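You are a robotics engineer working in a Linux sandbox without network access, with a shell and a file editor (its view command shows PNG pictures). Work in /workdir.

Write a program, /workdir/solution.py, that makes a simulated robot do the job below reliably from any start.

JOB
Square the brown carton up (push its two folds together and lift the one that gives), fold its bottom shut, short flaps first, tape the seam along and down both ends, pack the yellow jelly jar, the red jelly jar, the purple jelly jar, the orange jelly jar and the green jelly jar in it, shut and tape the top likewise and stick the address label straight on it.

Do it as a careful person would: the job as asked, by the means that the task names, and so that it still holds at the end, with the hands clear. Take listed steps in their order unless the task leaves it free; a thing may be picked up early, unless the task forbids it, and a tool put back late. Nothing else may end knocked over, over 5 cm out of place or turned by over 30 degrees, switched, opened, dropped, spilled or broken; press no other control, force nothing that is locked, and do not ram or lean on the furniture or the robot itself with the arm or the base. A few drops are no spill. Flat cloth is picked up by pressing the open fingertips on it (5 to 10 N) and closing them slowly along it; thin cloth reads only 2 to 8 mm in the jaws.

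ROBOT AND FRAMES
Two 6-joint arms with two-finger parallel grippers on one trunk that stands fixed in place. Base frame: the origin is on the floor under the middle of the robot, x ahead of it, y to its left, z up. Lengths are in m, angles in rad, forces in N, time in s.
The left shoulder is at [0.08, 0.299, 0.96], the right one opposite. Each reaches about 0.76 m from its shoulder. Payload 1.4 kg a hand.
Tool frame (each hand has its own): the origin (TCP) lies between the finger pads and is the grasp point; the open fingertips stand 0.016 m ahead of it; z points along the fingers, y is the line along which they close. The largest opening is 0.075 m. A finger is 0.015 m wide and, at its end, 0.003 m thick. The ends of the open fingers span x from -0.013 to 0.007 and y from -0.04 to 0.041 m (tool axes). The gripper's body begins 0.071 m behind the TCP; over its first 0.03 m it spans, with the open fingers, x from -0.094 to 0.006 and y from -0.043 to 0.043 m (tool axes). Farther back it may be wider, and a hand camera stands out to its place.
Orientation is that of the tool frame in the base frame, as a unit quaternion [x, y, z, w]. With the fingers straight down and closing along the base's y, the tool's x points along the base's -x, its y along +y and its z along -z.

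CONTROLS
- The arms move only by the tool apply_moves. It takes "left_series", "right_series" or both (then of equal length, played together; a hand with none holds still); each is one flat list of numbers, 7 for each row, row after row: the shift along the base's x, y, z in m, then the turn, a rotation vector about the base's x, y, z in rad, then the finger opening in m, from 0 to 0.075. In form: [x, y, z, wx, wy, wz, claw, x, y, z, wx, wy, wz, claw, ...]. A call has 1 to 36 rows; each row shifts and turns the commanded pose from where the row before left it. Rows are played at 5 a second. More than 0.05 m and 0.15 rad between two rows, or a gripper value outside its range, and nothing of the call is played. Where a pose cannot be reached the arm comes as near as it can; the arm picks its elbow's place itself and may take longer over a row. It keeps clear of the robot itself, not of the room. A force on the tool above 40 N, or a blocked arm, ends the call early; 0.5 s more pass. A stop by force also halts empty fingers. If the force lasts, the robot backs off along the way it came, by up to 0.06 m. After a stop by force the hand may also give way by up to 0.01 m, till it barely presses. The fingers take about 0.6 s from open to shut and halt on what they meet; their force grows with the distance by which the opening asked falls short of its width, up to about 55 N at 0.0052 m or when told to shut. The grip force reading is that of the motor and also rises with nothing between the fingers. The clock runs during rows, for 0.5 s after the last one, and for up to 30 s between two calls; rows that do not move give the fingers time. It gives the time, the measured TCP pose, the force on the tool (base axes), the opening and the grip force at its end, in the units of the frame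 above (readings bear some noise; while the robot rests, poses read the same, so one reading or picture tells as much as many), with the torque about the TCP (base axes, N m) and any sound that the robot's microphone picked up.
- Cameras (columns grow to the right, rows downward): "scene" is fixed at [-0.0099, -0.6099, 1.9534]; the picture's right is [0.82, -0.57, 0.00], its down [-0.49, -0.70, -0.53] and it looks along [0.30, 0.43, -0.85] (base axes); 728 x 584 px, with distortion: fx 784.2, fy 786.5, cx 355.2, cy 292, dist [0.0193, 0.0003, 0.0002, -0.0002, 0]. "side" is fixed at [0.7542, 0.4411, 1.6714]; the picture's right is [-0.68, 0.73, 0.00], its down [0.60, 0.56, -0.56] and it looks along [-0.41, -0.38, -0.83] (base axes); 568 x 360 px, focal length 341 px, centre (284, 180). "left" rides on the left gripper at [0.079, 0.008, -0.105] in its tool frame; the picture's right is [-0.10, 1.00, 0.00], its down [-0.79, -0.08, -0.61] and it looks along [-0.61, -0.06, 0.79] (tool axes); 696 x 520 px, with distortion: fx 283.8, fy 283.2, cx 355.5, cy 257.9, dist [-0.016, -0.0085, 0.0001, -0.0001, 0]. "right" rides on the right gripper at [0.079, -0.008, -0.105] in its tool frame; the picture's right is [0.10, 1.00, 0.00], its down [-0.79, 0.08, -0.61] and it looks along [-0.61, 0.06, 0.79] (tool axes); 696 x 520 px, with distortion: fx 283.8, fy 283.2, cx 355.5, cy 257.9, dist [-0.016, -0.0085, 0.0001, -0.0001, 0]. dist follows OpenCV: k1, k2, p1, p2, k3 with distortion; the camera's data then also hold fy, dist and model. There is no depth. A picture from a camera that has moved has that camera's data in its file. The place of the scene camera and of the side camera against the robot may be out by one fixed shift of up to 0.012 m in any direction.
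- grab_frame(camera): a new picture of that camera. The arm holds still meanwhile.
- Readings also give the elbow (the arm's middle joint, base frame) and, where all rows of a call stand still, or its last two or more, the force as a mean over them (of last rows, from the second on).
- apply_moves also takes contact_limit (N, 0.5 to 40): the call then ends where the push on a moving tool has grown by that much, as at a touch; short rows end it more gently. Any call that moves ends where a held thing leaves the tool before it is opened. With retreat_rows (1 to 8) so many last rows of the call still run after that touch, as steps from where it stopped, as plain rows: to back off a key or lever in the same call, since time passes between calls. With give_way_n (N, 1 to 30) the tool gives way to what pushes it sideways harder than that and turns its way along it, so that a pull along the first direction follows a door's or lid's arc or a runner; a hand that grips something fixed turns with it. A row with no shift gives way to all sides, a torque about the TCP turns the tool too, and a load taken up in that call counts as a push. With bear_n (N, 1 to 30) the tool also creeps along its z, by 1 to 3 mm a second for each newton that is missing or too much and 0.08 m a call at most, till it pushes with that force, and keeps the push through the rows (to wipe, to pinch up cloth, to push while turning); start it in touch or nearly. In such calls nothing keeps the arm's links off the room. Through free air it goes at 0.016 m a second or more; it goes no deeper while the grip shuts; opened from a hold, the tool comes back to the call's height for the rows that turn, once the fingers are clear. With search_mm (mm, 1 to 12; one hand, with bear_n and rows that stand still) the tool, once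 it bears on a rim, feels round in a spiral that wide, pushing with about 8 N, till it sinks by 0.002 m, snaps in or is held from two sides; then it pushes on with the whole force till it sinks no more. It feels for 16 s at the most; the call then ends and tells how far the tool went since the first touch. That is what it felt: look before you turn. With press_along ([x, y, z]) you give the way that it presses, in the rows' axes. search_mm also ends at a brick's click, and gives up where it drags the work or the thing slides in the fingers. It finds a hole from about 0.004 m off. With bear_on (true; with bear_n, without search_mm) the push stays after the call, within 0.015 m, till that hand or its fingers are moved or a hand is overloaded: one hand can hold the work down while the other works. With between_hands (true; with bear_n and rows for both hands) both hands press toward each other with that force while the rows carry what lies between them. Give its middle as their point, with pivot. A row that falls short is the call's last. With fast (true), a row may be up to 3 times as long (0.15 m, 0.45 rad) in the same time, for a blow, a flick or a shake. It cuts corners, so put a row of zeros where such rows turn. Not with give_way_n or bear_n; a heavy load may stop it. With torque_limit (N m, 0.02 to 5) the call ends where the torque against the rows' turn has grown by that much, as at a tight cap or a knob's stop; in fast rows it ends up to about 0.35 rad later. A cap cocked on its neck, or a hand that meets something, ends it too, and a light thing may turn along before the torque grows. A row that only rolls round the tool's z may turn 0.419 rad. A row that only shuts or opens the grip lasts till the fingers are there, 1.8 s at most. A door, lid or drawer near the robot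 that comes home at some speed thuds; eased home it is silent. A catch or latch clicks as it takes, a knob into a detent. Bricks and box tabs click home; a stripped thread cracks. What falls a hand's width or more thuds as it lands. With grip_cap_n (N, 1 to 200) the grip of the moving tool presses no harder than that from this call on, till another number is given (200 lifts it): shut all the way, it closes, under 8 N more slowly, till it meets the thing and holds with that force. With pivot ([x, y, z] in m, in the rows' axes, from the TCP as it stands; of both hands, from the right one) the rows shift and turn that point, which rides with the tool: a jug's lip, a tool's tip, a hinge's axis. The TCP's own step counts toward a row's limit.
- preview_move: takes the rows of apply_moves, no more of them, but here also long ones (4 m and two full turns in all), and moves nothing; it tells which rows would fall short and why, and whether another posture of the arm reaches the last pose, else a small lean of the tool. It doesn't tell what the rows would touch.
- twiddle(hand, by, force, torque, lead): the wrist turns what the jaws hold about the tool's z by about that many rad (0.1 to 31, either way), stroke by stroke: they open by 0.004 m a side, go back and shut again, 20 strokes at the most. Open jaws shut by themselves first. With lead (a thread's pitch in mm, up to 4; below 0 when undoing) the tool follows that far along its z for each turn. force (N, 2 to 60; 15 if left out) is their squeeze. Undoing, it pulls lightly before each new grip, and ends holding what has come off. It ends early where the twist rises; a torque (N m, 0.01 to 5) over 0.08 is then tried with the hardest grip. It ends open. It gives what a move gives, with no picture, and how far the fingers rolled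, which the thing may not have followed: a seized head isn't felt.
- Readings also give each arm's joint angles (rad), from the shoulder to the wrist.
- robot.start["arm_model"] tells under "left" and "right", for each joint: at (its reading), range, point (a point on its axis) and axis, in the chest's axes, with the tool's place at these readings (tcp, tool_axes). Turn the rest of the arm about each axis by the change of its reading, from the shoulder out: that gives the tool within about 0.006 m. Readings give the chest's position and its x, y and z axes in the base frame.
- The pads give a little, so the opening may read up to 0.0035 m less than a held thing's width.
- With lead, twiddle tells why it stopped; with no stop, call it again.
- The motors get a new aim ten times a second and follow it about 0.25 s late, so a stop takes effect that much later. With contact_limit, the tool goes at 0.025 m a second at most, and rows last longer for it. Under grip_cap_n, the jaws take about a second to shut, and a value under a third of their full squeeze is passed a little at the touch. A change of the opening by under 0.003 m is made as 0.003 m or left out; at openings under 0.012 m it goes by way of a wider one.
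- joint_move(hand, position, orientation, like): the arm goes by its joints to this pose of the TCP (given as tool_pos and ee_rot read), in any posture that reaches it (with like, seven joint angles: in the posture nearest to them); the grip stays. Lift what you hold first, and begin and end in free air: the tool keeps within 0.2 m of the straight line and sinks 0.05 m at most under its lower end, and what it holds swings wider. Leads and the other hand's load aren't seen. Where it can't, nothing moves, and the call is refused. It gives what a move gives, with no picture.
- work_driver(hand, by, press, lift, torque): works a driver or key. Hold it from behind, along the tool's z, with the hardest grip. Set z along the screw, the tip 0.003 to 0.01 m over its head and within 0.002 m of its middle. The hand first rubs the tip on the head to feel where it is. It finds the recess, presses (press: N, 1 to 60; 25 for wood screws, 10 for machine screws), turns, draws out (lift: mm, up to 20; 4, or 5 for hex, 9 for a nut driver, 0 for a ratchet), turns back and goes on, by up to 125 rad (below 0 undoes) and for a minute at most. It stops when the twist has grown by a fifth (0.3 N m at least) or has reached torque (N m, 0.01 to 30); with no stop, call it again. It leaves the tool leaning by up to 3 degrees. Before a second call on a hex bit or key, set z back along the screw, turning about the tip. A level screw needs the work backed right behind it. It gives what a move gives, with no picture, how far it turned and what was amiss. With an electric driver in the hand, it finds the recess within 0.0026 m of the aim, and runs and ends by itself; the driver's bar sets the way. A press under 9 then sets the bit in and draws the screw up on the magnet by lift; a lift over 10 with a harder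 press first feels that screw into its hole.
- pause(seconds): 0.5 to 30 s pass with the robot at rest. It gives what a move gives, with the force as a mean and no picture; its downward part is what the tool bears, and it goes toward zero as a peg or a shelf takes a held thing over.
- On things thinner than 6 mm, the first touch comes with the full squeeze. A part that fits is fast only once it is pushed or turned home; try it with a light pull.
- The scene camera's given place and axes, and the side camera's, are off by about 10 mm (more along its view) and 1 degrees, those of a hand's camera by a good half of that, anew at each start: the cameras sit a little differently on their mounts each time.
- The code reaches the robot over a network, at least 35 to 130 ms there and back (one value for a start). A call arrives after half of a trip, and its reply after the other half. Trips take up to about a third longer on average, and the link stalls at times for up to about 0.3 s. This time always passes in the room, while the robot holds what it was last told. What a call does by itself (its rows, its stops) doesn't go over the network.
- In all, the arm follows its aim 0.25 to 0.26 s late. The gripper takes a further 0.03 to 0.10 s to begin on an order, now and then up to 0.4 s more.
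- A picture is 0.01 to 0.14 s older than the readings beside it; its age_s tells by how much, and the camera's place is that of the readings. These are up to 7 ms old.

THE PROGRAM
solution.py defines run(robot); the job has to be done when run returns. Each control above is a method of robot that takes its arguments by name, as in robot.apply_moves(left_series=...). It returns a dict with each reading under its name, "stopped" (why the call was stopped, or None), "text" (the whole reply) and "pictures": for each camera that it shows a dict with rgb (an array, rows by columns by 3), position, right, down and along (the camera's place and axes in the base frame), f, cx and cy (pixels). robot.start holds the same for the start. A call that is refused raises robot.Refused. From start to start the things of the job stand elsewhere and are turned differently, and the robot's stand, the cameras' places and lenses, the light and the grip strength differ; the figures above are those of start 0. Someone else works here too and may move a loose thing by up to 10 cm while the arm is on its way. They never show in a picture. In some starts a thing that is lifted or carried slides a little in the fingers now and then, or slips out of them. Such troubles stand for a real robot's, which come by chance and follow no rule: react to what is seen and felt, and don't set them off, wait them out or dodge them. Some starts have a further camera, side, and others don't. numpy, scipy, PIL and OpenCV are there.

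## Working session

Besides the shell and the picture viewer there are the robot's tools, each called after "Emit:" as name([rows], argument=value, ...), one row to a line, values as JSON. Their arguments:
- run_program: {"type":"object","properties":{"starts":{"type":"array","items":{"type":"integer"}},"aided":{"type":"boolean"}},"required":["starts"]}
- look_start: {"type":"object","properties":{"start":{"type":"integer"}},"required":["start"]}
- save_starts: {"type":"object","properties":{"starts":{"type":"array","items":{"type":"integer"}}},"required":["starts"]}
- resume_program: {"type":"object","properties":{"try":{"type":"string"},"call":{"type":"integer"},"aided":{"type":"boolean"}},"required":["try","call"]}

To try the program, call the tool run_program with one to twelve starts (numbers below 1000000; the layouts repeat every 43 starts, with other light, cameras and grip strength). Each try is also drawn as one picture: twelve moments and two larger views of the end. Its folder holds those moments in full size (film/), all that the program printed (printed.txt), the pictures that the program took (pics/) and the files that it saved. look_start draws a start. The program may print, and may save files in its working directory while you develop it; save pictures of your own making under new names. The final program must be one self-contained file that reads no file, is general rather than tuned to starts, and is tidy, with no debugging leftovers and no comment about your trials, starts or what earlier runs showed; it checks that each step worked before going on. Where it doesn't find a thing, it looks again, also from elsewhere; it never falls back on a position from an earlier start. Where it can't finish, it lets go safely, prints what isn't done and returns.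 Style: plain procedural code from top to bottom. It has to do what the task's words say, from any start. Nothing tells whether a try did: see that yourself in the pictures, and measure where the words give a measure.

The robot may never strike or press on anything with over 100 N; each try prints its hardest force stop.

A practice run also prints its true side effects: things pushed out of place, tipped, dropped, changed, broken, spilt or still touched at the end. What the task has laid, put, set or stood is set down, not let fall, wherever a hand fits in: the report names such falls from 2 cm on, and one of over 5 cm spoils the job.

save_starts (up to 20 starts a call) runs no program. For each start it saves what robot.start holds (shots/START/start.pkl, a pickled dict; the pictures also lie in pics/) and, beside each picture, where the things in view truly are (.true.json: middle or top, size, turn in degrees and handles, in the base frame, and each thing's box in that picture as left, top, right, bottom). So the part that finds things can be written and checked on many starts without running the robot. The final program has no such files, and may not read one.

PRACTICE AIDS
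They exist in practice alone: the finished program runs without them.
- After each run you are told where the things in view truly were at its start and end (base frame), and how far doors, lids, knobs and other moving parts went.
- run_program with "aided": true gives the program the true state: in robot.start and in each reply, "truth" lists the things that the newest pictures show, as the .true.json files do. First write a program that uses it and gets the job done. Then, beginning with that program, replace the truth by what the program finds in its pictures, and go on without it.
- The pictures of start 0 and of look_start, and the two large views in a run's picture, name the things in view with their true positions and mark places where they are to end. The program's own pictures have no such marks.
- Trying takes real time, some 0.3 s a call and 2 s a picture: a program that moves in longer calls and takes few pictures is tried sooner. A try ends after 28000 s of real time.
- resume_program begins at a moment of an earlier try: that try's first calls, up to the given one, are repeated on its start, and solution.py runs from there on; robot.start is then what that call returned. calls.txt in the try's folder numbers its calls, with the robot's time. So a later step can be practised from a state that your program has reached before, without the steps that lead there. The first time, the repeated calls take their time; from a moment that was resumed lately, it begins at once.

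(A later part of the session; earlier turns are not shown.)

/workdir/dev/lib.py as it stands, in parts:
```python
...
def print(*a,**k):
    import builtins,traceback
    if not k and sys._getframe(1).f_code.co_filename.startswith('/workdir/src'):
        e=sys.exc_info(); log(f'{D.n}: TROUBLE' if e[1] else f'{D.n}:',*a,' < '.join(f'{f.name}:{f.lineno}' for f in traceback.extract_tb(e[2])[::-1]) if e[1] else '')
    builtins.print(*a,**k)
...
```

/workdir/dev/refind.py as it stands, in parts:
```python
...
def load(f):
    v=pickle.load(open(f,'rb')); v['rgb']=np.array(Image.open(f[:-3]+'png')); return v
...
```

```bash
cd /workdir && cat src/i_open.py src/l_tape.py
```

```text
# ---------------------------------------------------------------- squaring the carton up
# The lying carton's level frame: origin on the table at the near end of the right wall's lower crease, x into the carton, y to the left.

TABLE_EDGE = 0.335
LIP, PIN, PUSHER, FOLD_ARC, OVERBEND, SPRUNG_BACK = -FLAP, 0.09, -0.0635, 0.145, 110, 43
WORKING_PLACES = [(0.42, 0.025, -118), (0.412, 0.015, -117), (0.405, 0.005, -115), (0.4, -0.005, -113)]
SQUARING_PLACES = [(0.395, -0.02, -110), (0.39, -0.035, -107)]


def ground(box):
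    axes = rot_z(rad(box.yaw + 90))
    return frame(vec(*box.boxes[6][0][:2], box.table) - axes @ vec(WALL / 2, HALF_LENGTH, 0), axes)


def lying(floor, skew):
    middle = floor.middle + floor.axes[:, 1] * (HALF_LENGTH - HALF_WIDTH * np.cos(rad(skew)))
    return carton(*middle[:2], floor.middle[2], yaw_of(floor.axes) - 90, skew, [0] * 4, LYING, 0)


FLAT_SHAPE, OPENING_SHAPE = (edge_balls(*[lying(frame(0 * EZ, np.eye(3)), skew) for skew in skews]) for skews in ([2], [2, 90, OVERBEND]))


def pin_pose(floor, tilt, inside, z, push=(0, 0, 0)):
    return on(floor, (LIP + inside, PIN, z), pointing(0, tilt, -90), 0.0, push)


def fold_pose(floor, R, angle, push=(0, 0, 0), off=0.0):
    a = rad(angle)
    return on(floor, (PUSHER, -0.011 - off - FOLD_ARC * np.cos(a), max(0.007, FOLD_ARC * np.sin(a) - 0.003)), R, 0.0, push)


def opening_hands(floor):
    """The left hand's tilt and the right hand's axes for opening the carton there, and how well all of it fits."""
    boxes, free = thing_boxes(), room_for(placed(OPENING_SHAPE, floor.middle, floor.axes)) / 0.01
    if free < -0.8:
        return None, None, free - 5
    tilt, left = choose((36, 44), lambda t: spare(LEFT, [pin_pose(floor, t, 0, 0.004)], boxes))
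    if left < -0.8:
        return None, None, left - 5
    pinning = pose_balls(LEFT, pin_pose(floor, tilt, 0, 0.004))
    R, right = choose([pointing(h, t, -90) for h, t in ((95, 40), (105, 36), (115, 36), (80, 36), (100, 28))], lambda R: min(
        spare(RIGHT, [fold_pose(floor, R, 0, off=0.02), fold_pose(floor, R, 0), fold_pose(floor, R, 60)], boxes, pinning),
        spare(RIGHT, [fold_pose(floor, R, OVERBEND)], boxes, pinning - (0, 0, 0, 0.012))))
    return tilt, R, min(free, left, right, flap_grip(lying(floor, SPRUNG_BACK))[1] if right > -0.8 else right)


def way_to_room():
    """The flat carton's level frames on the way to the nearest place where there is room to open it; none if it lies there."""
    def moved(by):
        Q = rot_z(by[2] * rad(500))
        return frame(middle + by * (1, 1, 0) + Q @ (start.middle - middle), Q @ start.axes)

    def way(by):
        ways = [[moved(by * (s + early * s * (1 - s))) for s in (0.2, 0.4, 0.6, 0.8, 1)] for early in (0 * EZ, *CORNERS[1:-1])]
        return choose(ways, lambda floors: room_for(np.vstack([placed(FLAT_SHAPE, f.middle, f.axes) for f in floors])), enough)

    def worth(by):
        floor = moved(by)
        on_table = min((floor.middle + floor.axes @ (LIP, y, 0))[0] + slack - TABLE_EDGE for y, slack in ((PIN, 0), (-0.15, 0.04)))
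        value = on_table / 0.01 + 0.8 + (not by.any())
        value = min(value, opening_hands(floor)[2] + 0.3 * (not by.any())) if value > -0.8 else value - 5
        tried.append((value, by))
        return value - 20 * (value > -0.8 and way(by)[1] < enough)

    start, middle, enough, tried = ground(S.box), S.box.middle * (1, 1, 0), min(0.003, room_for(edge_balls(S.box)) - 0.002), []
    options = [0.02 * vec(x, y, a) for x in range(-6, 7) for y in range(-6, 10) for a in range(-4, 5)]
    by, value = choose(sorted(options, key=np.linalg.norm), worth)
    if value < 0.5:
        finer = [near + 0.007 * d for _, near in sorted(tried, key=lambda t: -t[0])[:12] for d in (*CORNERS, *np.eye(3), *-np.eye(3))]
        by, value = choose([by, *finer], worth)
    note("slide", by * (1, 1, 500), round(value, 2))
    return [start, *way(by)[0]] if by.any() and value > -0.8 else []


def slide_carton(floors):
    """Slides the flat carton under a fingertip of each hand, unless it has been moved meanwhile."""
    def hands(floor, up, push=0):
        return {h: on(floor, (-0.02, y, 0.011 + up), pointing(-25 * SIDE[h], 18, -60 * SIDE[h]), 0.0, -push * EZ)
                for h, y in ((LEFT, 0.16), (RIGHT, -0.08))}

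    for hand, waypoint in hands(floors[0], 0.035).items():
        travel(hand, waypoint)
    if see_carton(0.006, 2) < 0.02:
        together(hands(floors[0], -0.002), *[hands(floor, 0, 4) for floor in (*floors, floors[-1])], speed=0.06)
        settle(*HANDS, within=0.003)
        ease(*HANDS)
        together(hands(floors[-1], 0.05), speed=0.1)
        S.box = lying(floors[-1], 2)
        see_carton(0.012, 4)


def pin_lip(floor, tilt):
    """Sets the left fingertips on the strip of the lower layer that stands out from under the upper one; tells if they are on it."""
    move(LEFT, pin_pose(floor, tilt, 0.02, 0.022), pin_pose(floor, tilt, 0.02, 0.012, (0, 0, -4)), speed=0.04)
    top = tip_in(floor, LEFT)[2]
    move(LEFT, pin_pose(floor, tilt, 0.02, top + 0.01), pin_pose(floor, tilt, -0.008, top + 0.01), pin_pose(floor, tilt, -0.008, top - 0.004), speed=0.06)
    settle(LEFT, within=0.001)
    move(LEFT, pin_pose(floor, tilt, 0.003, top - 0.004), pin_pose(floor, tilt, 0.009, top - 0.01), speed=0.015)
    push_with(LEFT, floor.axes @ (1, 0, -6))
    note("lip", top * 1000, tip_in(floor, LEFT) * 1000)
    return 0.005 < top - tip_in(floor, LEFT)[2] < 0.0092


def open_carton():
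    """Holds the lower layer down and pushes the right fold up and over, so that the creases keep the carton open."""
    floor = ground(S.box)
    tilt, R, fit = opening_hands(floor)
    if fit < -0.8:
        raise Trouble("there is no room to open the carton")
    travel(LEFT, pin_pose(floor, tilt, -0.01, 0.045))
    travel(RIGHT, backed(fold_pose(floor, R, 0, off=0.015), 0.05))
    moved = see_carton(0.004, 1)
    S.table, floor = S.box.table, ground(S.box)
    if moved < 0.015 and pin_lip(floor, tilt):
        push_with(LEFT, floor.axes @ (3, 0, -20))
        see_carton(0.004, 1)
        floor = ground(S.box)
        move(RIGHT, fold_pose(floor, R, 0, off=0.005), speed=0.08)
        settle(RIGHT)
        move(RIGHT, fold_pose(floor, R, 0, off=-0.011), speed=0.02)
        move_both({RIGHT: [fold_pose(floor, R, 0, (0, 8, -1))], LEFT: [pose(LEFT, push=floor.axes @ (3, -4, -20))]})
        move(RIGHT, *[fold_pose(floor, R, a, (0, 8, 0)) for a in (6, 12, 20, 30, 40)], speed=0.04)
        note("fold", tip_in(floor, RIGHT) * 1000, force(RIGHT), tsum())
        move(RIGHT, *[fold_pose(floor, R, a, (0, f, 0)) for a, f in ((50, 7), (65, 5), (80, 5), (95, 5), (OVERBEND, 5))], speed=0.08)
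        note("fold", tip_in(floor, RIGHT) * 1000, force(RIGHT), tsum())
        move(RIGHT, *[fold_pose(floor, R, a, (0, f, 0)) for a, f in ((100, 2), (85, 0), (70, 0), (50, 0))], fold_pose(floor, R, 45, off=0.05), speed=0.1)
    ease(LEFT)
    move(LEFT, pin_pose(floor, tilt, -0.02, 0.025), pin_pose(floor, tilt, -0.04, 0.06), speed=0.06)
    rest(LEFT)
    views = [look(camera) for camera in CAMERAS]
    S.box, _ = max((follow_carton(views, lying(floor, skew), 0.01, 3, spread, 2) for skew, spread in ((SPRUNG_BACK, 8), (2, 0))), key=lambda fit: fit[1])


def open_up():
    for _ in range(4):
        for _ in range(3):
            floors = way_to_room()
            if not floors:
                break
            slide_carton(floors)
        open_carton()
        if S.box.skew > 25:
            return
    raise Trouble("the carton does not open")


def flap_pose(base, skew, u, tilt, droop=0, claw=0.05):
    """The right hand on the long flap at +w, its jaws turned out of the flap's plane by droop."""
    place = vec(HALF_WIDTH * np.cos(rad(skew)) + u, HALF_WIDTH * np.sin(rad(skew)) + CARD / 2, FLAP - 0.017)
    return base.middle + base.axes @ place, base.axes @ rot_x(-rad(droop)) @ pointing(180, tilt), claw, NO_PUSH


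def flap_grip(box):
    """The grip on the lying carton's upper flap as (place along it, tilt, droop), and how well it fits."""
    return choose([(0.025, tilt, droop) for droop in (12, 20, 30) for tilt in (40, 30, 50)],
                  lambda grip: spare(RIGHT, [flap_pose(box, box.skew, *grip)], thing_boxes(), back=0.05))


def aloft(box, over, yaw, pitch, gap):
    """The carton's frame, tipped by pitch from standing, with its body over a place and its lowest corner by gap above the table."""
    corners = (np.vstack([m + (CORNERS * half) @ A.T for m, A, half in box.boxes]) - box.middle) @ box.axes
    axes = rot_z(rad(yaw)) @ rot_x(rad(pitch))
    return frame(vec(*(over + axes[:, 2] * WALL / 2)[:2], S.table + gap - (corners @ axes[2]).min()), axes)


def check_flap(hand):
    if not holds_flap(hand):
        raise Trouble(f"the {hand} hand has no hold of its flap")


def upright(place, skew=90):
    """The standing carton with its far wall where that of the squared carton at this place is."""
    middle = vec(*place[:2], 0) + rot_z(rad(place[2])) @ (HALF_WIDTH * vec(-np.cos(rad(skew)), 1 - np.sin(rad(skew)), 0))
    return carton(*middle[:2], S.table, place[2], skew, [0] * 4, STANDING, 90)


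def working_place(skew):
    """The middle and the yaw that let both hands work on the standing carton, and leave room for it as long as it is askew."""
    place, _ = choose(WORKING_PLACES + SQUARING_PLACES * int(skew < 70), lambda at: min(
        room_for(edge_balls(upright(at))), 0.008 + room_for(edge_balls(upright(at, skew))) if skew < 70 else 1), 0.02)
    return upright(place, skew).middle * (1, 1, 0), place[2]


def stand_up():
    """Takes the lying carton by its upper flap, swings it under the hand and sets it down on its far end; the hand keeps hold."""
    grip, _ = flap_grip(S.box)
    travel(RIGHT, backed(flap_pose(S.box, S.box.skew, *grip), 0.05))
    see_carton(0.004, 1, 2, 2, (RIGHT, SCENE))
    box, (u, tilt, droop), relaxed = S.box, grip, min(S.box.skew + 6, 90)
    goal, yaw = working_place(relaxed)
    note("place", *goal[:2], yaw)
    move(RIGHT, flap_pose(box, box.skew, *grip), speed=0.08)
    shift(RIGHT, 0.008 * EZ, speed=0.02, claw=0.0)
    shift(RIGHT, 0.012 * EZ, speed=0.03)
    check_flap(RIGHT)
    steps = [aloft(box, body(box) + share * (goal - body(box)), box.yaw + share * (yaw - box.yaw), pitch * (90 - droop), gap)
             for share, pitch, gap in ((0, 1, 0.003), (0.1, 0.85, 0.03), (0.4, 0.55, 0.035), (0.8, 0.2, 0.035), (1, 0, 0.03), (1, 0, 0.012), (1, 0, -0.001))]
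    path = [flap_pose(step, box.skew, u, tilt, claw=0.0) for step in steps]
    move(RIGHT, *path[:-1], speed=0.1)
    settle(RIGHT)
    move(RIGHT, path[-1], speed=0.03)
    check_flap(RIGHT)
    expect(x=goal[0], y=goal[1], yaw=yaw, stance=STANDING, skew=relaxed)
    see_carton(0.008, 3, 8 if box.skew < 70 else 3, 4)


# ---------------------------------------------------------------- taping

GUN_GRIPS = {RIGHT: (vec(-0.196, 0.0335, 0.003), pointing(0, 30)), LEFT: (vec(-0.239, 0.0335, 0.005), tool_axes(rot_y(rad(10)) @ EZ, EX))}
HANDOVER_AXES = rot_z(rad(22)) @ rot_y(rad(54)) @ rot_x(rad(90))
HANDOVER = vec(0.37, 0.0, 1.19) - HANDOVER_AXES @ (-0.22, 0.0335, 0), HANDOVER_AXES
ROLLER, LEG, TAPE_FORCE, DROOP = 0.012, 0.042, 5.5, 1.0
TOP, HOLDING_FORCE, STEADYING = CARD + ROLLER, 11, pointing(180, 40)
END, LEAN = {RIGHT: 1.0, LEFT: -1.0}, {RIGHT: 28, LEFT: 23}
END_VIEW = {RIGHT: (0.13, 0.01, 0.07, pointing(185, 30)), LEFT: (-0.14, 0.02, 0.06, pointing(60, 35))}


def gun_grip(hand, p, R, claw):
    return p + R @ GUN_GRIPS[hand][0], R @ GUN_GRIPS[hand][1], claw, NO_PUSH


def holds_gun(hand):
    return holds(hand, 0.015, 0.03)


def check_gun(hand):
    if not holds_gun(hand):
        raise Trouble(f"the {hand} hand has no hold of the tape gun")


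def hold_gun(hand, p, R, droop=0.0):
    """The pads turn the handle flush with them; held level, the gun then droops between them."""
    place, axes = where(hand)
    gripped = (place - p) @ R * (1, 0, 1) + HANDLE[0] * EY
    R = turn(np.cross(R[:, 1], axes[:, 1] * np.sign(R[:, 1] @ axes[:, 1]))) @ R @ rot_y(rad(droop))
    hold(hand, GUN, place - R @ gripped, R)


def see_gun(hand):
    """Learns from the other cameras' last pictures how the gun has settled in the hand."""
    def settled(x):
        Q = R @ rot_y(rad(x[0])) @ R.T
        return place + Q @ (p - place) + R @ x[1:], Q @ R

    (p, R), place, S.held[hand] = held_pose(hand), where(hand)[0], balls()
    views = [look(view["hand"], view) for view in S.views if view["hand"] != hand]
    fits = [fit_edges(views, lambda x: thing_outline(GUN, *settled(x)), [a, 0, 0, 0], [3, 0.004, 0.002, 0.002]) for a in range(-9, 10, 3)]
    x, score = max(fits, key=lambda fit: fit[1] - 0.0003 * fit[0][0] ** 2)
    note("gun", round(score, 2), x * (1, 1000, 1000, 1000), herr(GUN, p, R), herr(GUN, *settled(x)))
    hold(hand, GUN, *settled(x * (score > 0.45)))


def take_gun():
    goal = approach(RIGHT, GUN, lambda gun: gun_grip(RIGHT, gun.p, gun.R, 0.055), 0.06)
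    gun = S.things[GUN]
    move(RIGHT, backed(goal, 0.04), goal, speed=0.06)
    settle(RIGHT)
    close(RIGHT)
    check_gun(RIGHT)
    hold_gun(RIGHT, gun.p, gun.R, DROOP)
    move(RIGHT, bring(RIGHT, gun.p + 0.02 * EZ, gun.R), bring(RIGHT, gun.p + 0.09 * EZ, gun.R), speed=0.1)
    check_gun(RIGHT)


def put_gun_back():
    if S.grip[LEFT]:
        hand_over(LEFT)
        rest(LEFT)
    if not S.grip[RIGHT]:
        return
    p, R = S.taken_from[GUN].p, S.taken_from[GUN].R
    hold_gun(RIGHT, *held_pose(RIGHT), 2 * DROOP)
    travel(RIGHT, bring(RIGHT, p + 0.07 * EZ, R))
    set_down(RIGHT, p, R, 0.05)
    move(RIGHT, backed(S.aim[RIGHT], 0.07), speed=0.1)


def hand_over(giver):
    taker = OTHER[giver]
    travel(giver, bring(giver, *HANDOVER))
    travel(taker, backed(gun_grip(taker, *HANDOVER, 0.06), 0.07))
    p, R = held_pose(giver)
    move(taker, gun_grip(taker, p, R, 0.06), speed=0.08)
    settle(taker)
    close(taker)
    check_gun(taker)
    hold_gun(taker, *held_pose(giver))
    unhold(giver)
    move_both({taker: [S.aim[taker]] * 5, giver: [S.aim[giver]] * 2 + [pose(giver, claw=0.06)] * 3})
    move(giver, backed(S.aim[giver], 0.08), speed=0.1)


def gun_on_seam(hand, along, z, w=0.0, lean=0):
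    """The roller on the seam, at this distance from the middle toward the hand's end; the handle leans back by lean more than usual."""
    out, a = END[hand] * EX, rad(LEAN[hand] + lean)
    ahead = -(out * np.sin(a) + EZ * np.cos(a))
    axes = np.column_stack([ahead, np.cross(np.cross(out, EZ), ahead), np.cross(out, EZ)])
    return S.box.middle + S.box.axes @ (along * out + (0, w, z)), S.box.axes @ axes


def roller(hand, along, z, w=0.0, push=(0, 0), lean=0):
    return bring(hand, *gun_on_seam(hand, along, z, w, lean), S.box.axes @ (push[0] * END[hand], 0, push[1]))


def roll(hand, *path, speed=0.04):
    """Rolls while the other hand keeps the carton from sliding."""
    move_both(braced(hand, path), speed)
    check_gun(hand)
    note("roll", ((held_pose(hand)[0] - S.box.middle) @ S.box.axes * 1000).round(), herr(GUN, *held_pose(hand)), terr(S.box), S.reply.get("heard", ""))


def tape_end_wall(hand):
    """Lays tape up the end wall; tells the roller's place across the seam at which tape was heard coming off, or None."""
    wall = HALF_LENGTH + CARD + ROLLER
    for w in (0, -0.007, 0.007):
        move(hand, roller(hand, wall + 0.012, -LEG, w), speed=0.06)
        settle(hand, within=0.001, most=4)
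        S.heard = ""
        roll(hand, roller(hand, wall - 0.006, -LEG, w), speed=0.03)
        roll(hand, *[roller(hand, wall, z, w, (-TAPE_FORCE, 0)) for z in (-LEG, -LEG + 0.012)], speed=0.02)
        if "rip" in S.heard:
            roll(hand, *[roller(hand, wall, z, w, (-f, 0)) for z, f in ((-0.014, TAPE_FORCE), (-0.006, 3), (-0.003, 0))], speed=0.025)
            return w
        roll(hand, roller(hand, wall + 0.012, -LEG + 0.012, w))
    return None


def run_along(hand, w, *places):
    """Presses tape on the seam up to each of the places, steering against the roller's drift."""
    for along in places:
        p, R = S.aim[hand][:2]
        drift = np.clip((held_pose(hand)[0] - p - R @ S.grip[hand].p) @ S.box.axes[:, 1], -0.015, 0.015)
        roll(hand, roller(hand, along, TOP - 0.003, w - 0.7 * drift, (0, -TAPE_FORCE), 3), speed=0.03)


def lay_strip(hand, stop, make_way=None):
    """Up the end wall, over the edge and along the seam to stop, where lifting the gun back cuts the tape; tells if it was laid in one piece."""
    w = tape_end_wall(hand)
    if w is None:
        return False
    roll(hand, *[roller(hand, *place, w) for place in ((0.128, 0.012), (0.116, 0.029), (0.094, 0.029))], speed=0.05)
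    settle(hand, most=3)
    roll(hand, roller(hand, 0.094, TOP - 0.008, w), speed=0.05)
    run_along(hand, w / 2, 0.094, 0.076)
    if make_way:
        make_way()
    torn, S.heard = "snap" in S.heard, ""
    run_along(hand, w / 2, *np.linspace(0.076, stop, 4)[1:])
    laid, torn = "rip" in S.heard, torn or "snap" in S.heard
    S.tape_holds |= laid
    roll(hand, roller(hand, stop, TOP - 0.003, w / 2, (0, -2), 12), roller(hand, stop, TOP + 0.015, w / 2, lean=16), speed=0.03)
    roll(hand, roller(hand, stop + 0.02, 0.06, lean=14), roller(hand, stop + 0.05, 0.12, lean=12), speed=0.08)
    return laid and not torn


def hover(hand):
    travel(hand, roller(hand, 0.16, 0.0))
    move(hand, roller(hand, 0.15, -LEG), speed=0.1)


def steady(u):
    """The right hand's open fingertips, on both sides of the seam, keep the carton in place."""
    move(RIGHT, at(u, 0, 0.014, STEADYING, 0.04), at(u, 0, 0.001, STEADYING, 0.04), speed=0.06)
    push_with(RIGHT, -HOLDING_FORCE * EZ)


def lift_off(hand, by=0.06):
    ease(hand)
    shift(hand, by * EZ, speed=0.08)


def push_carton(place, inward, middle, yaw):
    """The left fingertips push the shut carton at a place on a wall, and keep to it on the way to the new pose."""
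    def pusher(share, off, up=0.0, press=0):
        base = frame(*blend(start, (middle, rot_z(rad(yaw))), share))
        return on(base, place - (0.004 + off) * inward + up * EZ, ACROSS_FLAT, 0.0, press * inward)

    start = S.box.middle, S.box.axes
    travel(LEFT, pusher(0, 0.02, 0.04))
    move(LEFT, pusher(0, 0.012), pusher(0, 0), *[pusher(share, 0, 0, 2) for share in np.linspace(0.15, 1, 6)], speed=0.04)
    move(LEFT, pusher(1, 0.015), pusher(1, 0.02, 0.08), speed=0.08)
    expect(x=middle[0], y=middle[1], yaw=yaw)
    rest(LEFT)
    see_carton(0.012, 6)


def make_room():
    """Pushes the carton to the right if the feeder leaves the gun no room at its left end."""
    for _ in range(2):
        if room_for(placed(GUN_NOSE, *gun_on_seam(LEFT, 0.15, -LEG))) < 0.01 and S.box.middle[1] > -0.05:
            note("room")
            rest(RIGHT)
            push_carton(vec(-HALF_LENGTH - CARD, -0.055, -0.018), EX, S.box.middle + (0.005, -0.055, 0), S.box.yaw)


def tape_right_half():
    """The left hand holds the flaps down meanwhile."""
    take_gun()
    for _ in range(3):
        hover(RIGHT)
        see_carton(0.003, 1)
        see_gun(RIGHT)
        if lay_strip(RIGHT, 0.012):
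            return
    raise Trouble("the tape was not laid in one piece")


def tape_left_half():
    """The left hand lays a strip from its end till it overlaps the first one; the right hand keeps the carton in place."""
    def make_way():
        lift_off(RIGHT, 0.014)
        steady(0.088)

    if not S.grip[LEFT]:
        make_room()
        if not S.grip[RIGHT]:
            take_gun()
        hand_over(RIGHT)
    for _ in range(3):
        hover(LEFT)
        travel(RIGHT, at(0.025, 0, 0.05, STEADYING, 0.04))
        see_carton(0.005, 2)
        see_gun(LEFT)
        steady(0.025)
        whole = lay_strip(LEFT, -0.048, make_way)
        lift_off(RIGHT)
        if whole:
            return
    raise Trouble("the tape was not laid in one piece")


def look_from(hand, u, w, z, R):
    travel(hand, at(u, w, z, R, WIDE))
    view = look(hand)
    rest(hand)
    return view


def tape_missing(hand):
    """Whether a place on this hand's half of the seam, or on its end wall, has neither more colour nor more gloss than the card beside it."""
    places = [(u, CARD + 0.001) for u in np.arange(0, 0.101, 0.02)] + [(HALF_LENGTH + CARD + 0.002, -z) for z in (0.012, 0.03)]
    slant = 1 / np.tan(rad(S.box.skew))
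    points = np.array([[(END[hand] * u + slant * w, w, z) for w in (-0.045, -0.01, 0.01, 0.045)] for u, z in places]) @ S.box.axes.T + S.box.middle
    most = np.full(len(places), np.nan)
    for view in [look_from(hand, *END_VIEW[hand]), *S.views]:
        pixels, shown = project(view, points)
        shown &= ~hidden(points.reshape(-1, 3), view["place"], S.box.boxes).reshape(shown.shape)
        colours = sample(view["smooth"], pixels) + 1
        vivid, bright = (x[:, 1:3].mean(1) - x[:, ::3].mean(1) for x in (1 - colours.min(2) / colours.max(2), np.log(colours.max(2))))
        clear = shown.all(1) & (np.linalg.norm(pixels[:, 0] - pixels[:, 3], axis=1) > 25)
        most = np.fmax(most, np.where(clear, abs(vivid) + bright.clip(0), np.nan))
    note("tape", hand, (most * 100).round())
    return (most < 0.06).any()
```

```bash
cd /workdir && cat src/f_find.py && cat dev/ed.py dev/allq.py dev/quick.py
```

```text
# ---------------------------------------------------------------- finding the things

TABLE_LOW, TABLE_HIGH = (0.2, -0.8), (0.8, 0.72)
# hue, its tolerance, least and most saturation, least and most brightness
COLOURS = {"yellow": (48, 9, 0.5, 1.2, 0.35, 1.2), "red": (-2, 15, 0.3, 1.2, 0.15, 1.2), "purple": (-62, 48, 0.15, 1.2, 0.08, 0.75),
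           "orange": (25, 8, 0.48, 1.2, 0.4, 1.2), "green": (95, 30, 0.2, 1.2, 0.15, 1.2), "brown": (37, 20, 0.14, 0.65, 0.3, 1.2),
           "white": (0, 400, -1, 0.17, 0.55, 1.2), "dark": (0, 400, -1, 1.2, -1, 0.42)}


def colour_map(view, name):
    hue, tolerance, pale, vivid, dim, bright = COLOURS[name]
    h, s, v = cv2.split(cv2.cvtColor(view["smooth"] / 255, cv2.COLOR_RGB2HSV))
    margins = [(tolerance - abs((h - hue + 180) % 360 - 180)) / 4, (s - pale) / 0.1, (vivid - s) / 0.1, (v - dim) / 0.1, (bright - v) / 0.1]
    return np.clip(0.5 + np.min(margins, axis=0), 0, 1)


def colour_layer(views, points, name):
    """How many of the views that show each point give it that colour, as a share."""
    total, count = 0, 0.3
    for view in views:
        pixels, shown = project(view, points)
        total, count = total + shown * sample(colour_map(view, name), pixels), count + shown
    return total / count


def edge_layer(views, points):
    """How much of an edge the views agree on at each point, from 0 to 1."""
    top = consensus(views, points)
    slope = np.linalg.norm([ndimage.gaussian_filter(top, (0.8, 0.8, 0), order=o) for o in ((1, 0, 0), (0, 1, 0))], axis=(0, 3))
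    return ndimage.gaussian_filter(slope ** 2 / (slope ** 2 + 4), 0.8)


def weighted(points, total):
    return np.column_stack([points[:, :2], np.full(len(points), total / len(points))])


def patch(x0, x1, y0, y1):
    return grid((x0 + 0.001, y0 + 0.001), (x1, y1), 0, 0.002).reshape(-1, 3)


def ring(x, y, inner, outer):
    points = patch(-outer, outer, -outer, outer)
    distance = np.linalg.norm(points, axis=1)
    return points[(distance >= inner) & (distance <= outer)] + (x, y, 0)


def window(near, z):
    return grid(*((TABLE_LOW, TABLE_HIGH) if near is None else (near[:2] - 0.3, near[:2] + 0.3)), z, 0.002)


# The tape gun's frame: origin in the roller's middle, x away from the handle, y toward the roll, z along the roller.
# A jar's origin is in its foot; the label's is in its middle, with x toward the feeder's back.
GUN, LABEL, JARS = "tape gun", "address label", ("yellow", "red", "purple", "orange", "green")
ROLL, HANDLE = vec(-0.102, 0.0596, 0), (vec(-0.226, 0.0335, 0), np.eye(3), vec(0.063, 0.009, 0.0145))
JAR_RADIUS, JAR_HEIGHT, LABEL_HALF = 0.025, 0.065, vec(0.057, 0.038, 0)


def kind(height, edges, boxes, layer, patterns, yaws, spread, nudges=()):
    """How a thing lies on the table, its edges and body, and the colours that it shows from above at the layer's height."""
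    return SimpleNamespace(height=height, edges=edges, boxes=boxes, layer=layer, patterns=patterns, yaws=yaws, spread=spread, nudges=nudges)


FEEDER_RIM = np.vstack([patch(-0.025, 0.075, 0.042, 0.056), patch(-0.025, 0.075, -0.056, -0.042), patch(0.062, 0.078, -0.042, 0.042)])
KINDS = {name: kind(0, [circle(EZ * JAR_HEIGHT, 0.0234), circle(EZ * 0.0525, 0.0234)], drum(EZ * JAR_HEIGHT / 2, 0.024, JAR_HEIGHT / 2), 0.064,
                    {name: [weighted(ring(0, 0, 0, 0.023), 0.8), weighted(ring(0, 0, 0.028, 0.038), -0.55)],
                     "edge": [weighted(ring(0, 0, 0.021, 0.026), 0.6), weighted(ring(0, 0, 0, 0.016), -0.6)]}, [0], (0.005, 0.005, 0.001, 0.01))
         for name in JARS}
KINDS[GUN] = kind(0.029, [circle(ROLL + s * 0.025 * EZ, r, n) for s in (-1, 1) for r, n in ((0.053, 36), (0.0366, 24))]
                  + [circle(s * 0.025 * EZ, 0.011, 12) for s in (-1, 1)] + [box_edges([HANDLE], 3)],
                  [HANDLE] + drum(ROLL, 0.053, 0.025) + drum(0 * EZ, 0.011, 0.025), 0.05,
                  {"red": [weighted(ring(*ROLL[:2], 0, 0.034), 0.5), weighted(ring(*ROLL[:2], 0.04, 0.05), -0.4),
                           weighted(patch(-0.28, -0.17, 0.024, 0.042), 0.5), weighted(patch(-0.28, -0.17, -0.001, 0.011), -0.2),
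                           weighted(patch(-0.28, -0.17, 0.055, 0.067), -0.2)]}, np.arange(-60, 61, 2), (0.01, 0.01, 0.002, 3),
                  [(ROLL - rot_z(rad(a)) @ ROLL, a) for a in (-8, -4, 4, 8)])
KINDS[LABEL] = kind(0.075, [box_edges([(0 * EZ, np.eye(3), LABEL_HALF)])], [(vec(0.026, 0, -0.039), np.eye(3), vec(0.059, 0.06, 0.036))], 0.075,
                    {"white": [weighted(patch(-0.055, 0.055, -0.036, 0.036), 0.6), weighted(FEEDER_RIM, -0.3)], "dark": [weighted(FEEDER_RIM, 0.4)]},
                    np.arange(-70, 71, 2), (0.01, 0.01, 0.002, 3), [(0.006 * d, 0) for d in (EX, -EX, EY, -EY)])


def thing(name, p, R):
    overhang = [(0 * EZ, np.eye(3), LABEL_HALF + 0.003)] * (name == LABEL)
    return SimpleNamespace(p=p, R=R, boxes=boxes_at(p, R, KINDS[name].boxes + overhang))


def thing_outline(name, p, R):
    points, ways, boxes = outline_at(p, R, KINDS[name].edges, KINDS[name].boxes)
    return points, ways, boxes + (S.box.boxes if S.box and S.box.skew > 10 else [])


def find_thing(views, name, last=None):
    """The thing where it stands on the table, or None; glare may hide its colour, so its last place is tried by its edges too."""
    sort, near = KINDS[name], last and last.p
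    points = window(near, S.table + sort.layer)
    layers = [colour_layer(views, points, what) if what in COLOURS else edge_layer(views, points) for what in sort.patterns]
    vacant = gaps(np.dstack([points[..., :2], points[..., 2] * 0 + S.table + 0.03, points[..., 2] * 0]), thing_boxes(name)) > 0.004
    pattern = [np.vstack(rows) for rows in sort.patterns.values()]
    peaks = best_matches([layer * vacant * (points[..., 0] < BACK + 0.05) for layer in layers], points, pattern, sort.yaws, 5)
    if last:
        peaks = [*peaks, (*last.p[:2], yaw_of(last.R), 0.35)]

    def fit(p, yaw, rough):
        x, score = fit_edges(views, lambda v: thing_outline(name, v[:3], rot_z(rad(v[3]))), [*p[:2], S.table + sort.height, yaw], sort.spread)
        return score + 0.5 * (rough - 0.4), x[:3], x[3], rough

    _, p, yaw, rough = best = max((fit(peak[:2], *peak[2:]) for peak in peaks), key=lambda f: f[0])
    score, p, yaw, _ = max([best] + [fit(p + rot_z(rad(yaw)) @ by, yaw + a, rough) for by, a in sort.nudges], key=lambda f: f[0])
    note(name, round(score, 2), round(rough, 2))
    return thing(name, p, rot_z(rad(yaw))) if score - 0.5 * max(rough - 0.4, 0) > 0.45 else None


def carton_outline(box):
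    return *box_edges(box.boxes), box.boxes


def numbers(box):
    return vec(*box.middle[:2], box.table, box.yaw, box.skew, *box.flaps)


def remade(box, x):
    return carton(*x[:5], x[5:], box.stance, box.under)


def fit_carton(views, box, spread):
    x, score = fit_edges(views, lambda v: carton_outline(remade(box, v)), numbers(box), spread)
    return remade(box, x), score


def find_flat_carton(views, table, table_spread):
    edges, _, boxes = carton_outline(carton(0, 0, 0, 0, 2, [0] * 4, LYING, 0))
    lines = edges[~hidden(edges, EZ, boxes)]
    pattern = [np.vstack([weighted(lines, 1), weighted(np.vstack([lines + 0.009 * c for c in CORNERS[::2]]), -1)]),
               weighted(patch(-0.185, 0.185, -0.125, 0.125), 0.6)]
    points = window(None, table + 0.009)
    layers = [edge_layer(views, points), colour_layer(views, points, "brown")]
    fits = [fit_carton(views, carton(x, y, table, yaw, 2, [0] * 4, LYING, 0), [0.01, 0.01, table_spread, 2] + [0.1] * 5)
            for x, y, yaw, _ in best_matches(layers, points, pattern, np.arange(-150, -29, 1.5), 3)]
    box, score = max(fits, key=lambda fit: fit[1])
    note("flat", round(score, 2))
    return box if score > 0.45 else None


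def place_scene_camera(view):
    """Learns the fixed camera's errors from the edges of the things that the hands' cameras have found."""
    parts = [carton_outline(S.box)] + [thing_outline(name, t.p, t.R) for name, t in S.things.items()]
    points, ways, boxes = np.vstack([p[0] for p in parts]), np.vstack([p[1] for p in parts]), [b for p in parts for b in p[2]]
    shown = ~hidden(points, view["place"], boxes)
    points, ways, middle = points[shown] - view["place"], ways[shown], S.box.middle - view["place"]

    def seen_as(x):
        """x: the camera's shift, then its turn beyond that which keeps it on the carton."""
        Q = turn(x[3:] - np.cross(middle, x[:3]) / (middle @ middle))
        return view["place"] + (points - x[:3]) @ Q, ways @ Q, [], Q

    trials = [np.r_[0, 0, 0, view["axes"] @ (a, b, 0)] for a in np.arange(-0.04, 0.041, 0.005) for b in np.arange(-0.04, 0.041, 0.005)]
    trials.sort(key=lambda x: -agreement([view], seen_as(x)[:3], 3))
    x, score = max((fit_edges([view], lambda v: seen_as(v)[:3], x, [0.02] * 6, (5, 4, 3, 3, 2, 2, 1.5, 1.2)) for x in trials[:6]), key=lambda fit: fit[1])
    S.errors[SCENE] = np.r_[x[:3], rotvec(seen_as(x)[3])]
    note("scene", round(score, 2), S.errors[SCENE])


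def shrunk(view, by):
    smooth, free = (cv2.resize(a.astype(np.float32), None, fx=1 / by, fy=1 / by, interpolation=cv2.INTER_AREA) for a in (view["smooth"], view["free"]))
    return dict(view, smooth=smooth, free=free > 0.99, f=view["f"] / by, fy=view.get("fy", view["f"]) / by,
                cx=(view["cx"] + 0.5) / by - 0.5, cy=(view["cy"] + 0.5) / by - 0.5)


def follow_carton(views, box, place, yaw, skew, flaps):
    """The carton that the pictures show near the expected one, given how far each of its measures may be off."""
    spread = vec(place, place, 0.0015 if box.stance == LYING else 0.0002, yaw, skew, *np.broadcast_to(flaps, 4)) + 1e-4
    rough = [shrunk(v, 3) if v["hand"] in HANDS else v for v in views]

    def worth(x, pictures, tolerance):
        return agreement(pictures, carton_outline(remade(box, x)), tolerance) - 0.002 * (((x - numbers(box)) / spread) ** 2).sum()

    def fit(x, pictures, scales):
        return fit_edges(pictures, lambda v: carton_outline(remade(box, v)), x, np.minimum(spread, [0.01, 0.01, 1, 3, 4, 5, 5, 5, 5]), scales)[0]

    def with_best_flaps(x, pictures):
        for k in 5 + np.flatnonzero(spread[5:] > 2):
            trials = [np.r_[x[:k], a, x[k + 1:]] for a in numbers(box)[k] + np.arange(-2.5 * spread[k], 2.5 * spread[k], 3) if -20 < a < 109]
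            x = max([x] + trials, key=lambda t: worth(t, pictures, 1.5))
        return x

    starts = numbers(box) + spread * np.random.default_rng(0).normal(size=(int(20 + 6000 * place), 9)) * vec(1, 1, 0, 1, 1, 0, 0, 0, 0)
    starts = sorted([numbers(box), *starts], key=lambda x: -worth(x, rough, 4))[:8]
    starts = sorted((fit(x, rough, (4, 3, 2, 1.5)) for x in starts), key=lambda x: -worth(x, rough, 1.5))[:3]
    fits = [fit(fit(with_best_flaps(x, rough), rough, (2, 1.5)), views, (3, 2, 1.5, 1.2)) for x in starts]
    x = max(fits, key=lambda t: worth(t, views, 1.5))
    return remade(box, x), agreement(views, carton_outline(remade(box, x)))
import os; os.chdir('/workdir')
def path(f): return f if '.' in f else f'src/{f}.py'
def sub(f,a,b,n=1):
    f=path(f); s=open(f).read(); assert s.count(a)==n,(f,a,s.count(a)); open(f,'w').write(s.replace(a,b))
def swap(f,first,nxt,new):
    "replace from `first` up to (not including) `nxt` (None: end of file)"
    f=path(f); s=open(f).read(); i=s.index(first); j=s.index(nxt,i+1) if nxt else len(s); open(f,'w').write(s[:i]+new+s[j:])
"allq.py [layouts] : the whole job on the teleporting stand-in, for each layout"
from quick import *
from layouts import layout
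lib.truth=lambda *a:[]
NAMES=pickle.load(open('/workdir/cache/jarnames.pk','rb'))
def setup(s):
    reset(); b,gun,l,J=layout(s); S.box=b
    S.things[GUN]=thing(GUN,*gun); S.things[LABEL]=thing(LABEL,vec(*l['centre'][:2],S.table+0.075),rot_z(rad(l['yaw']+90)))
    for n,xy in NAMES[s].items(): S.things[n]=thing(n,vec(*xy[:2],S.table),np.eye(3))
    S.ignore=(); S.reach={h:max(LEAST_TABLE[h],*(SIDE[h]*S.things[n].p[1] for n in JARS)) for h in HANDS}
said=[]
lib.note=lambda *a:said.append(' '.join(str(np.round(x,2)) if not isinstance(x,str) else x for x in a)) if a[0] in('park','room','draw') or a[0]=='place' and a[1]<0.42 or a[0]=='slide' and (any(a[1]) or a[2]<0.5) else 0
if __name__=='__main__':
    body=os.environ.get('BODY') or 'for _t,_f,*_a in STEPS[1:]: _f(*_a)'
    for s in [int(a) for a in sys.argv[1:]] or range(43):
        said.clear(); t=time.time()
        try: setup(s); run(body); e=''
        except Exception as x:
            import traceback; e='FAIL '+repr(x)+traceback.extract_tb(x.__traceback__)[-1].name
        out=[x for x in report().replace('] ',']|').split('|') if x and not re.fullmatch(r'(take_gun|take_jar|put_gun_back|take_label|pack_jar|park_jar)\..\[(T-?\d+ ?)?(B-?\d+)?\]',x)] if (re:=__import__('re')) else 0
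        print(s,'; '.join(said),e,' '.join(out),f'{time.time()-t:.0f}s',flush=True)
"teleporting stand-in: checks only the waypoints. quick(body) -> {function.hand: [reserve, robot gap, table gap, things gap]}"
import sys,os; os.makedirs('/tmp/dry/my',exist_ok=True); os.chdir('/tmp/dry')
sys.path.insert(0,'/workdir/dev'); import lib; from lib import *
class F: start=pickle.load(open('/workdir/shots/17/start.pkl','rb'))
W={}
def record(h,w,r):
    f=sys._getframe(2)
    while f.f_code.co_name in('move','move_both','push_with','shift','<listcomp>','together','ease','close','roll','fold','unfold','set_down','let_go_of_flap','pinch_flap','travel'): f=f.f_back
    g=pose_balls(h,w); m=W.setdefault(f.f_code.co_name[:14]+'.'+h[0],[9]*5)
    for j,x in enumerate((r if r<-1e-6 else reserve(h,*w[:2]),gaps(g,ROBOT_BOXES).min(),gaps(g,[slab(S.table)]).min(),gaps(g,thing_boxes(*S.ignore)).min(),gaps(g,[],other_arm(h)).min())): m[j]=min(m[j],x)
def move_both(paths,speed=0,**k):
    S.heard+='rip'
    for h,p in paths.items():
        for w in p:
            if w is not S.aim[h]: w0=w; w=lib.reachable(h,w); record(h,w,-np.linalg.norm(rotvec(w[1]@w0[1].T)))
            S.aim[h]=w
def travel(h,w,**k): move_both({h:[lib.reachable(h,w) if S.grip[h] and S.grip[h].name in JARS else w]})
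no=lambda *a,**k:None; PIN_=set()
for k,v in dict(move_both=move_both,travel=travel,where=lambda h:S.aim[h][:2],settle=no,see_carton=lambda *a:0,note=no,holds=lambda *a:True,holds_flap=lambda h:h in PIN_,whiteness=lambda v,p,R:float(p[2]>0.83),tape_missing=lambda h:lib.look_from(h,*END_VIEW[h]) and False,see_gun=no,see_thing=lambda *a:True,look=no,
                follow_carton=lambda v,b,*a:(b,0.7+b.skew*1e-3),tsum=no,herr=no,terr=no).items(): setattr(lib,k,v)
_pin=lib.pin_lip; lib.pin_lip=lambda *a:_pin(*a) or True
_where=where; _close,_letgo,_check=lib.close,lib.let_go_of_flap,lib.check_flap
def close(h):
    _close(h)
    if sys._getframe(1).f_code.co_name=='pinch_flap': PIN_.add(h)
lib.close=close; lib.let_go_of_flap=lambda h:(PIN_.discard(h),_letgo(h)); lib.check_flap=lambda h:PIN_.add(h); lib.miss=lambda *a:np.zeros(6); lib.force=lambda h:0*EZ; S.views=[]
def reset(table=0.734):
    lib.where=_where; begin(F); lib.where=lambda h:S.aim[h][:2]; S.table=table; S.reply=dict(S.reply,heard='rip snap'); S.ignore=(); W.clear(); PIN_.clear()
    S.aim={h:(*rest_pose(h),WIDE,NO_PUSH) for h in HANDS}
def report(r=-0.04,R=-0.01,T=-0.002,B=0.0,O=-0.005):
    return ' '.join(f"{f}[{'r%.2f '%m[0]*int(m[0]<r)}{'R%.0f '%(m[1]*1e3)*int(m[1]<R)}{'T%.0f '%(m[2]*1e3)*int(m[2]<T)}{'B%.0f '%(m[3]*1e3)*int(m[3]<B)}{'O%.0f'%(m[4]*1e3)*int(m[4]<O and f[:5]!='hand_')}]".replace(' ]',']') for f,m in W.items() if m[0]<r or m[1]<R or m[2]<T or m[3]<B or m[4]<O and f[:5]!='hand_')
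def run(code): exec(code,vars(lib))
```

```bash
cd /workdir && cat dev/lib.py | head -80; python3 -c "
import pickle
d=pickle.load(open('/tmp/meet.pkl','rb')); print(type(d),len(d)); 
for x in d[:30]: print(str(x)[:300])
"; grep -n "def free_pixels" -A22 src/e_see.py; grep -n "def sample" -A8 src/e_see.py; cat dev/refind.py
```

```text
# dev harness: production parts + logging, resume, cached calibration
import inspect,glob,os,json,pickle,sys,hashlib,time
for _f in sorted(glob.glob('/workdir/src/*.py')): exec(compile(open(_f).read(),_f,'exec'))
from PIL import Image
np.set_printoptions(precision=3,suppress=True,linewidth=200)
L,R_=LEFT,RIGHT
class D: n=0; hist={}; tag=''; quiet=False
def log(*a):
    with open('log.txt','a') as f: print(*a,file=f)
def truth(name): return [t for t in S.reply.get('truth',[]) if t['name']==name]
def t2m(p): return S.t2m[0]@vec(*p)+S.t2m[1]
def tsum():
    o={''.join(w[0] for w in t['name'].split()[2:4]):t['now'] for t in S.reply.get('truth',[]) if 'now' in t}
    return ' '.join(f'{k}{v:.0f}' for k,v in sorted(o.items()) if k not in('bw','lw') and (abs(v)>2 or k=='rw'))
def cerr(b):
    "model minus truth: middle (mm, carton axes), yaw, skew, true tilt"
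    t=truth('brown carton')
    if not t or not hasattr(S,'t2m') or 'centre' not in t[0]: return None
    c=t2m(t[0]['centre']); k=min((6,9),key=lambda k:np.linalg.norm(b.boxes[k][0]-c))
    w={x['name'].split()[2]:x['now'] for x in S.reply['truth'] if x['name'].endswith(' wall')}
    sk=w.get('right',w.get('left',180-w.get('back',180-b.skew))); sk=sk if k==6 and (b.skew-90)*(sk-90)>-50 or b.skew<60 else 180-sk if b.under>45 else sk
    dy=(b.yaw-t[0]['yaw']-np.degrees(rotvec(S.t2m[0])[2])+90)%180-90; A=rot_z(-rad(dy))@b.axes
    mid=c+(1 if k==6 else -1)*A@vec(HALF_WIDTH*np.cos(rad(sk)),HALF_WIDTH*np.sin(rad(sk))+CARD/2,0)+A[:,2]*WALL/2
    return np.r_[(b.middle-mid)@b.axes*1000,dy,b.skew-sk,t[0]['tilt']]
def terr(b):
    e=cerr(b)
    return '' if e is None else f"err{e[:3].round().astype(int)} y{e[3]:.1f} s{e[4]:.0f} t{e[5]:.0f}".replace('[ ','[')
def herr(name,p,R):
    "model minus truth (mm, thing axes)"
    if not hasattr(S,'t2m'): return ''
    f=lambda x:str((x*1000).round().astype(int)).replace('[ ','[')
    if name==GUN:
        t=truth('red tape gun')
        if not t or 'handles' not in t[0]: return ''
        a,b=(vec(-.1383,.0499,0)-(t2m(t[0]['centre'])-p)@R),(vec(-.232,.033,0)-(t2m(t[0]['handles'][0])-p)@R)
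        return 'h'+f(b)+'r'+f(b+(a-b)*2.5)
    t=truth('address label' if name==LABEL else 'jelly jar'); c=p+R@vec(0,0,0.0325*(name!=LABEL))
    return f(min(((c-t2m(x['centre']))@R for x in t if 'centre' in x),key=np.linalg.norm,default=0*EZ))
def snap():
    D.hist[D.n]=pickle.dumps({k:v for k,v in vars(S).items() if k not in('robot','reply','views')})
    with open('hist.pkl','ab') as f: pickle.dump((D.n,D.hist[D.n]),f)
_call,_play,_look,_anchor=call,play,look,anchor
def call(name,**a):
    if name=='grab_frame' and S.swaying: call('pause',seconds=0.5)
    snap(); r=_call(name,**a); D.n+=1
    if name=='grab_frame':
        p=r['pictures'][a['camera']]; os.makedirs('my',exist_ok=True); Image.fromarray(p['rgb']).save(f"my/{D.n:03d}_{a['camera']}.png")
    return r
def show(hs,tag=''):
    r=S.reply; out=f"#{D.n} [{r['time_s']:.0f}] {tag} "
    for h in hs:
        p,R=where(h); c,Rc=S.aim[h][:2]
        out+=f"{h[0].upper()}{p} e{((p-c)*1000).round().astype(int)} r{np.degrees(np.linalg.norm(rotvec(R@Rc.T))):.0f} F{np.round(force(h)).astype(int)} o{opening(h)*1000:.0f} g{r[h+'_gripper_force']:.0f} "
    if r['stopped']: out+=' STOP '+str(r['stopped'])[:80]
    for k in r:
        if 'reach' in k or 'leant' in k or 'sound' in k or 'hear' in k: out+=f' {k[:60] if 'leant' in k else k[:24]}:{str(r[k])[:90]}'
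    log(' '.join(out.split()).replace('[ ','['))
def caller(): return [f.function for f in inspect.stack(0)[2:] if f.function not in('move','move_both','push_with','shift','steer','<listcomp>')][0][:12]
def play(rows):
    try: _play(rows)
    finally:
        pickle.dump((D.n,S.command,{k:v for k,v in S.reply.items() if k!='pictures'},caller()),open('replies.pkl','ab'))
        if not D.quiet or S.reply['stopped'] or any('reach' in k or 'leant' in k for k in S.reply): show(rows,caller())
def note(*a): log(f'{D.n}:',' '.join(' '.join(str(x.round(1) if isinstance(x,np.ndarray) and abs(x).max()>1 else x) for x in a).split()).replace('np.float64',''))
def look(hand,picture=None):
    v=_look(hand,picture)
    v['file']=os.path.abspath(f'my/{D.n:03d}_{hand}')
    if picture is None: pickle.dump({k:x for k,x in v.items() if k not in('rgb','smooth','free')},open(f"my/{D.n:03d}_{hand}.pkl",'wb'))
    return v
grab=look
def revive(V):
    S.held=getattr(S,'held',{h:balls() for h in HANDS})
    for i,v in enumerate(V):
        v['smooth']=cv2.GaussianBlur(v['rgb'].astype(np.float32),(0,0),0.7); v.setdefault('claw',0.075)
        if 'other arm' in v: v['arms']=v['other arm']
        if 'arms' not in v:
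            o=V[i^1] if len(V)==20 else None; v['arms']=arm_balls(o['hand'],o['joints']+S.errors[o['hand']][:6],0.075) if o else balls()
        v['free']=free_pixels(v)
    return V
def lean(V): return [{k:x for k,x in v.items() if k not in('smooth','free')} for v in V]
<class 'tuple'> 2
[(('125_start21', 753, 'travel', 249, 'f', 'wr'), {'left': array([-0.        , -0.34      ,  2.004     ,  1.197     , -0.24979633,
        0.74      ]), 'right': array([ 0.92      ,  0.737     ,  2.628     , -1.463     , -0.63020367,
       -1.525     ])}, {'left': 0.0745, 'right': 0.04}, '["row 5 (
[(('123_start0', 1, 'calibrate', 547, 'up', 'up'), {'left': array([ 0.559     ,  0.169     ,  1.564     ,  1.494     ,  0.00920367,
       -0.525     ]), 'right': array([-0.557     ,  0.169     ,  1.559     ,  1.494     , -0.01420367,
        0.527     ])}, {'left': 0.075, 'right': 0.075}), (('123_s
16:def free_pixels(view):
17-    """Where neither the arms nor the picture's border are in the way."""
18-    free = np.zeros(view["rgb"].shape[:2], np.uint8)
19-    free[4:-4, 4:-4] = 1
20-    around = np.vstack([np.eye(3), -np.eye(3), CORNERS / np.sqrt(3)])
21-    outlines = [project(dict(view, free=free), ball[:3] + around * (ball[3] * 1.1 + 0.002))[0] for ball in view["arms"]
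22-                if (ball[:3] - view["place"]) @ view["axes"][:, 2] > ball[3] + 0.02]
23-    if view["hand"] in HANDS:
24-        errors = S.errors[view["hand"]]
25-        tool = dict(view, place=view["mount"][0] + errors[6:9], axes=turn(errors[9:]) @ view["mount"][1], free=free)
26-        inner, outer = view["claw"] / 2 - 0.003, view["claw"] / 2 + 0.004
27-        finger = np.array([(0.009, inner, 0.017), (0.009, outer + 0.002, 0.017), (-0.012, inner, 0.017), (-0.09, inner, -0.04),
28-                           (-0.09, outer + 0.03, -0.04), (0.01, outer + 0.032, -0.038), (0.01, inner, -0.05), (0.01, outer + 0.03, -0.055)])
29-        palm = np.array([(x, y, z) for x in (-0.094, 0.01) for y in (-0.055, 0.055) for z in (-0.04, -0.085)])
30-        outlines += [project(tool, part)[0] for part in (finger, finger * (1, -1, 1), palm)]
31-    for outline in outlines:
32-        cv2.fillConvexPoly(free, cv2.convexHull(outline.astype(np.int32)), 0)
33-    return free > 0
34-
35-
36-def sample(image, pixels):
37-    flat = pixels.reshape(-1, pixels.shape[-2], 2).astype(np.float32)
38-    return cv2.remap(image, flat, None, cv2.INTER_LINEAR).reshape(pixels.shape[:-1] + image.shape[2:])
36:def sample(image, pixels):
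37-    flat = pixels.reshape(-1, pixels.shape[-2], 2).astype(np.float32)
38-    return cv2.remap(image, flat, None, cv2.INTER_LINEAR).reshape(pixels.shape[:-1] + image.shape[2:])
39-
40-
41-def grid(low, high, z, step):
42-    x, y = np.meshgrid(np.arange(low[0], high[0], step), np.arange(low[1], high[1], step), indexing="ij")
43-    return np.stack([x, y, np.full_like(x, z)], -1)
44-
"refind.py RUNDIRS: find the things again in the first survey's pictures"
from post import *
import lib
def load(f):
    v=pickle.load(open(f,'rb')); v['rgb']=np.array(Image.open(f[:-3]+'png')); return v
def one(r):
    H=dict(stream(r+'/hist.pkl')); P={x[0]:x[2:] for x in stream(r+'/replies.pkl')}; state(H,P,37); S.things={}
    T=P[min(P)][0].get('truth',[])
    V=[place_view(v) for v in revive([load(f) for f in sorted(glob.glob(r+'/my/0[0-3]?_[lr]*.pkl'))][:18])]
    said=[]; lib.note=lambda *a:said.append(f'{a[0][:3]} {a[1]}/{a[2] if len(a)>2 else ""}'); t=time.time()
    S.box=find_flat_carton(V,USUAL_TABLE,0.01); S.table=S.box.table
    for n in (GUN, LABEL, "green", "purple", "red", "yellow", "orange"):
        f=find_thing(V,n)
        if f: S.things[n]=f; said[-1]+=f'({f.p[0]:.2f},{f.p[1]:.2f}'+(f',{yaw_of(f.R):.0f})' if n in (GUN,LABEL) else ')')
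        else: said[-1]+=' MISSING'
    return os.path.basename(r)+' '+' '.join(said)+f' {time.time()-t:.0f}s'
if __name__=='__main__':
    from multiprocessing import Pool
    for x in Pool(3).imap(one,[f for a in sys.argv[1:] for f in sorted(glob.glob('/workdir/runs/'+a+'*'))]): print(x.replace('0.','.'))
```

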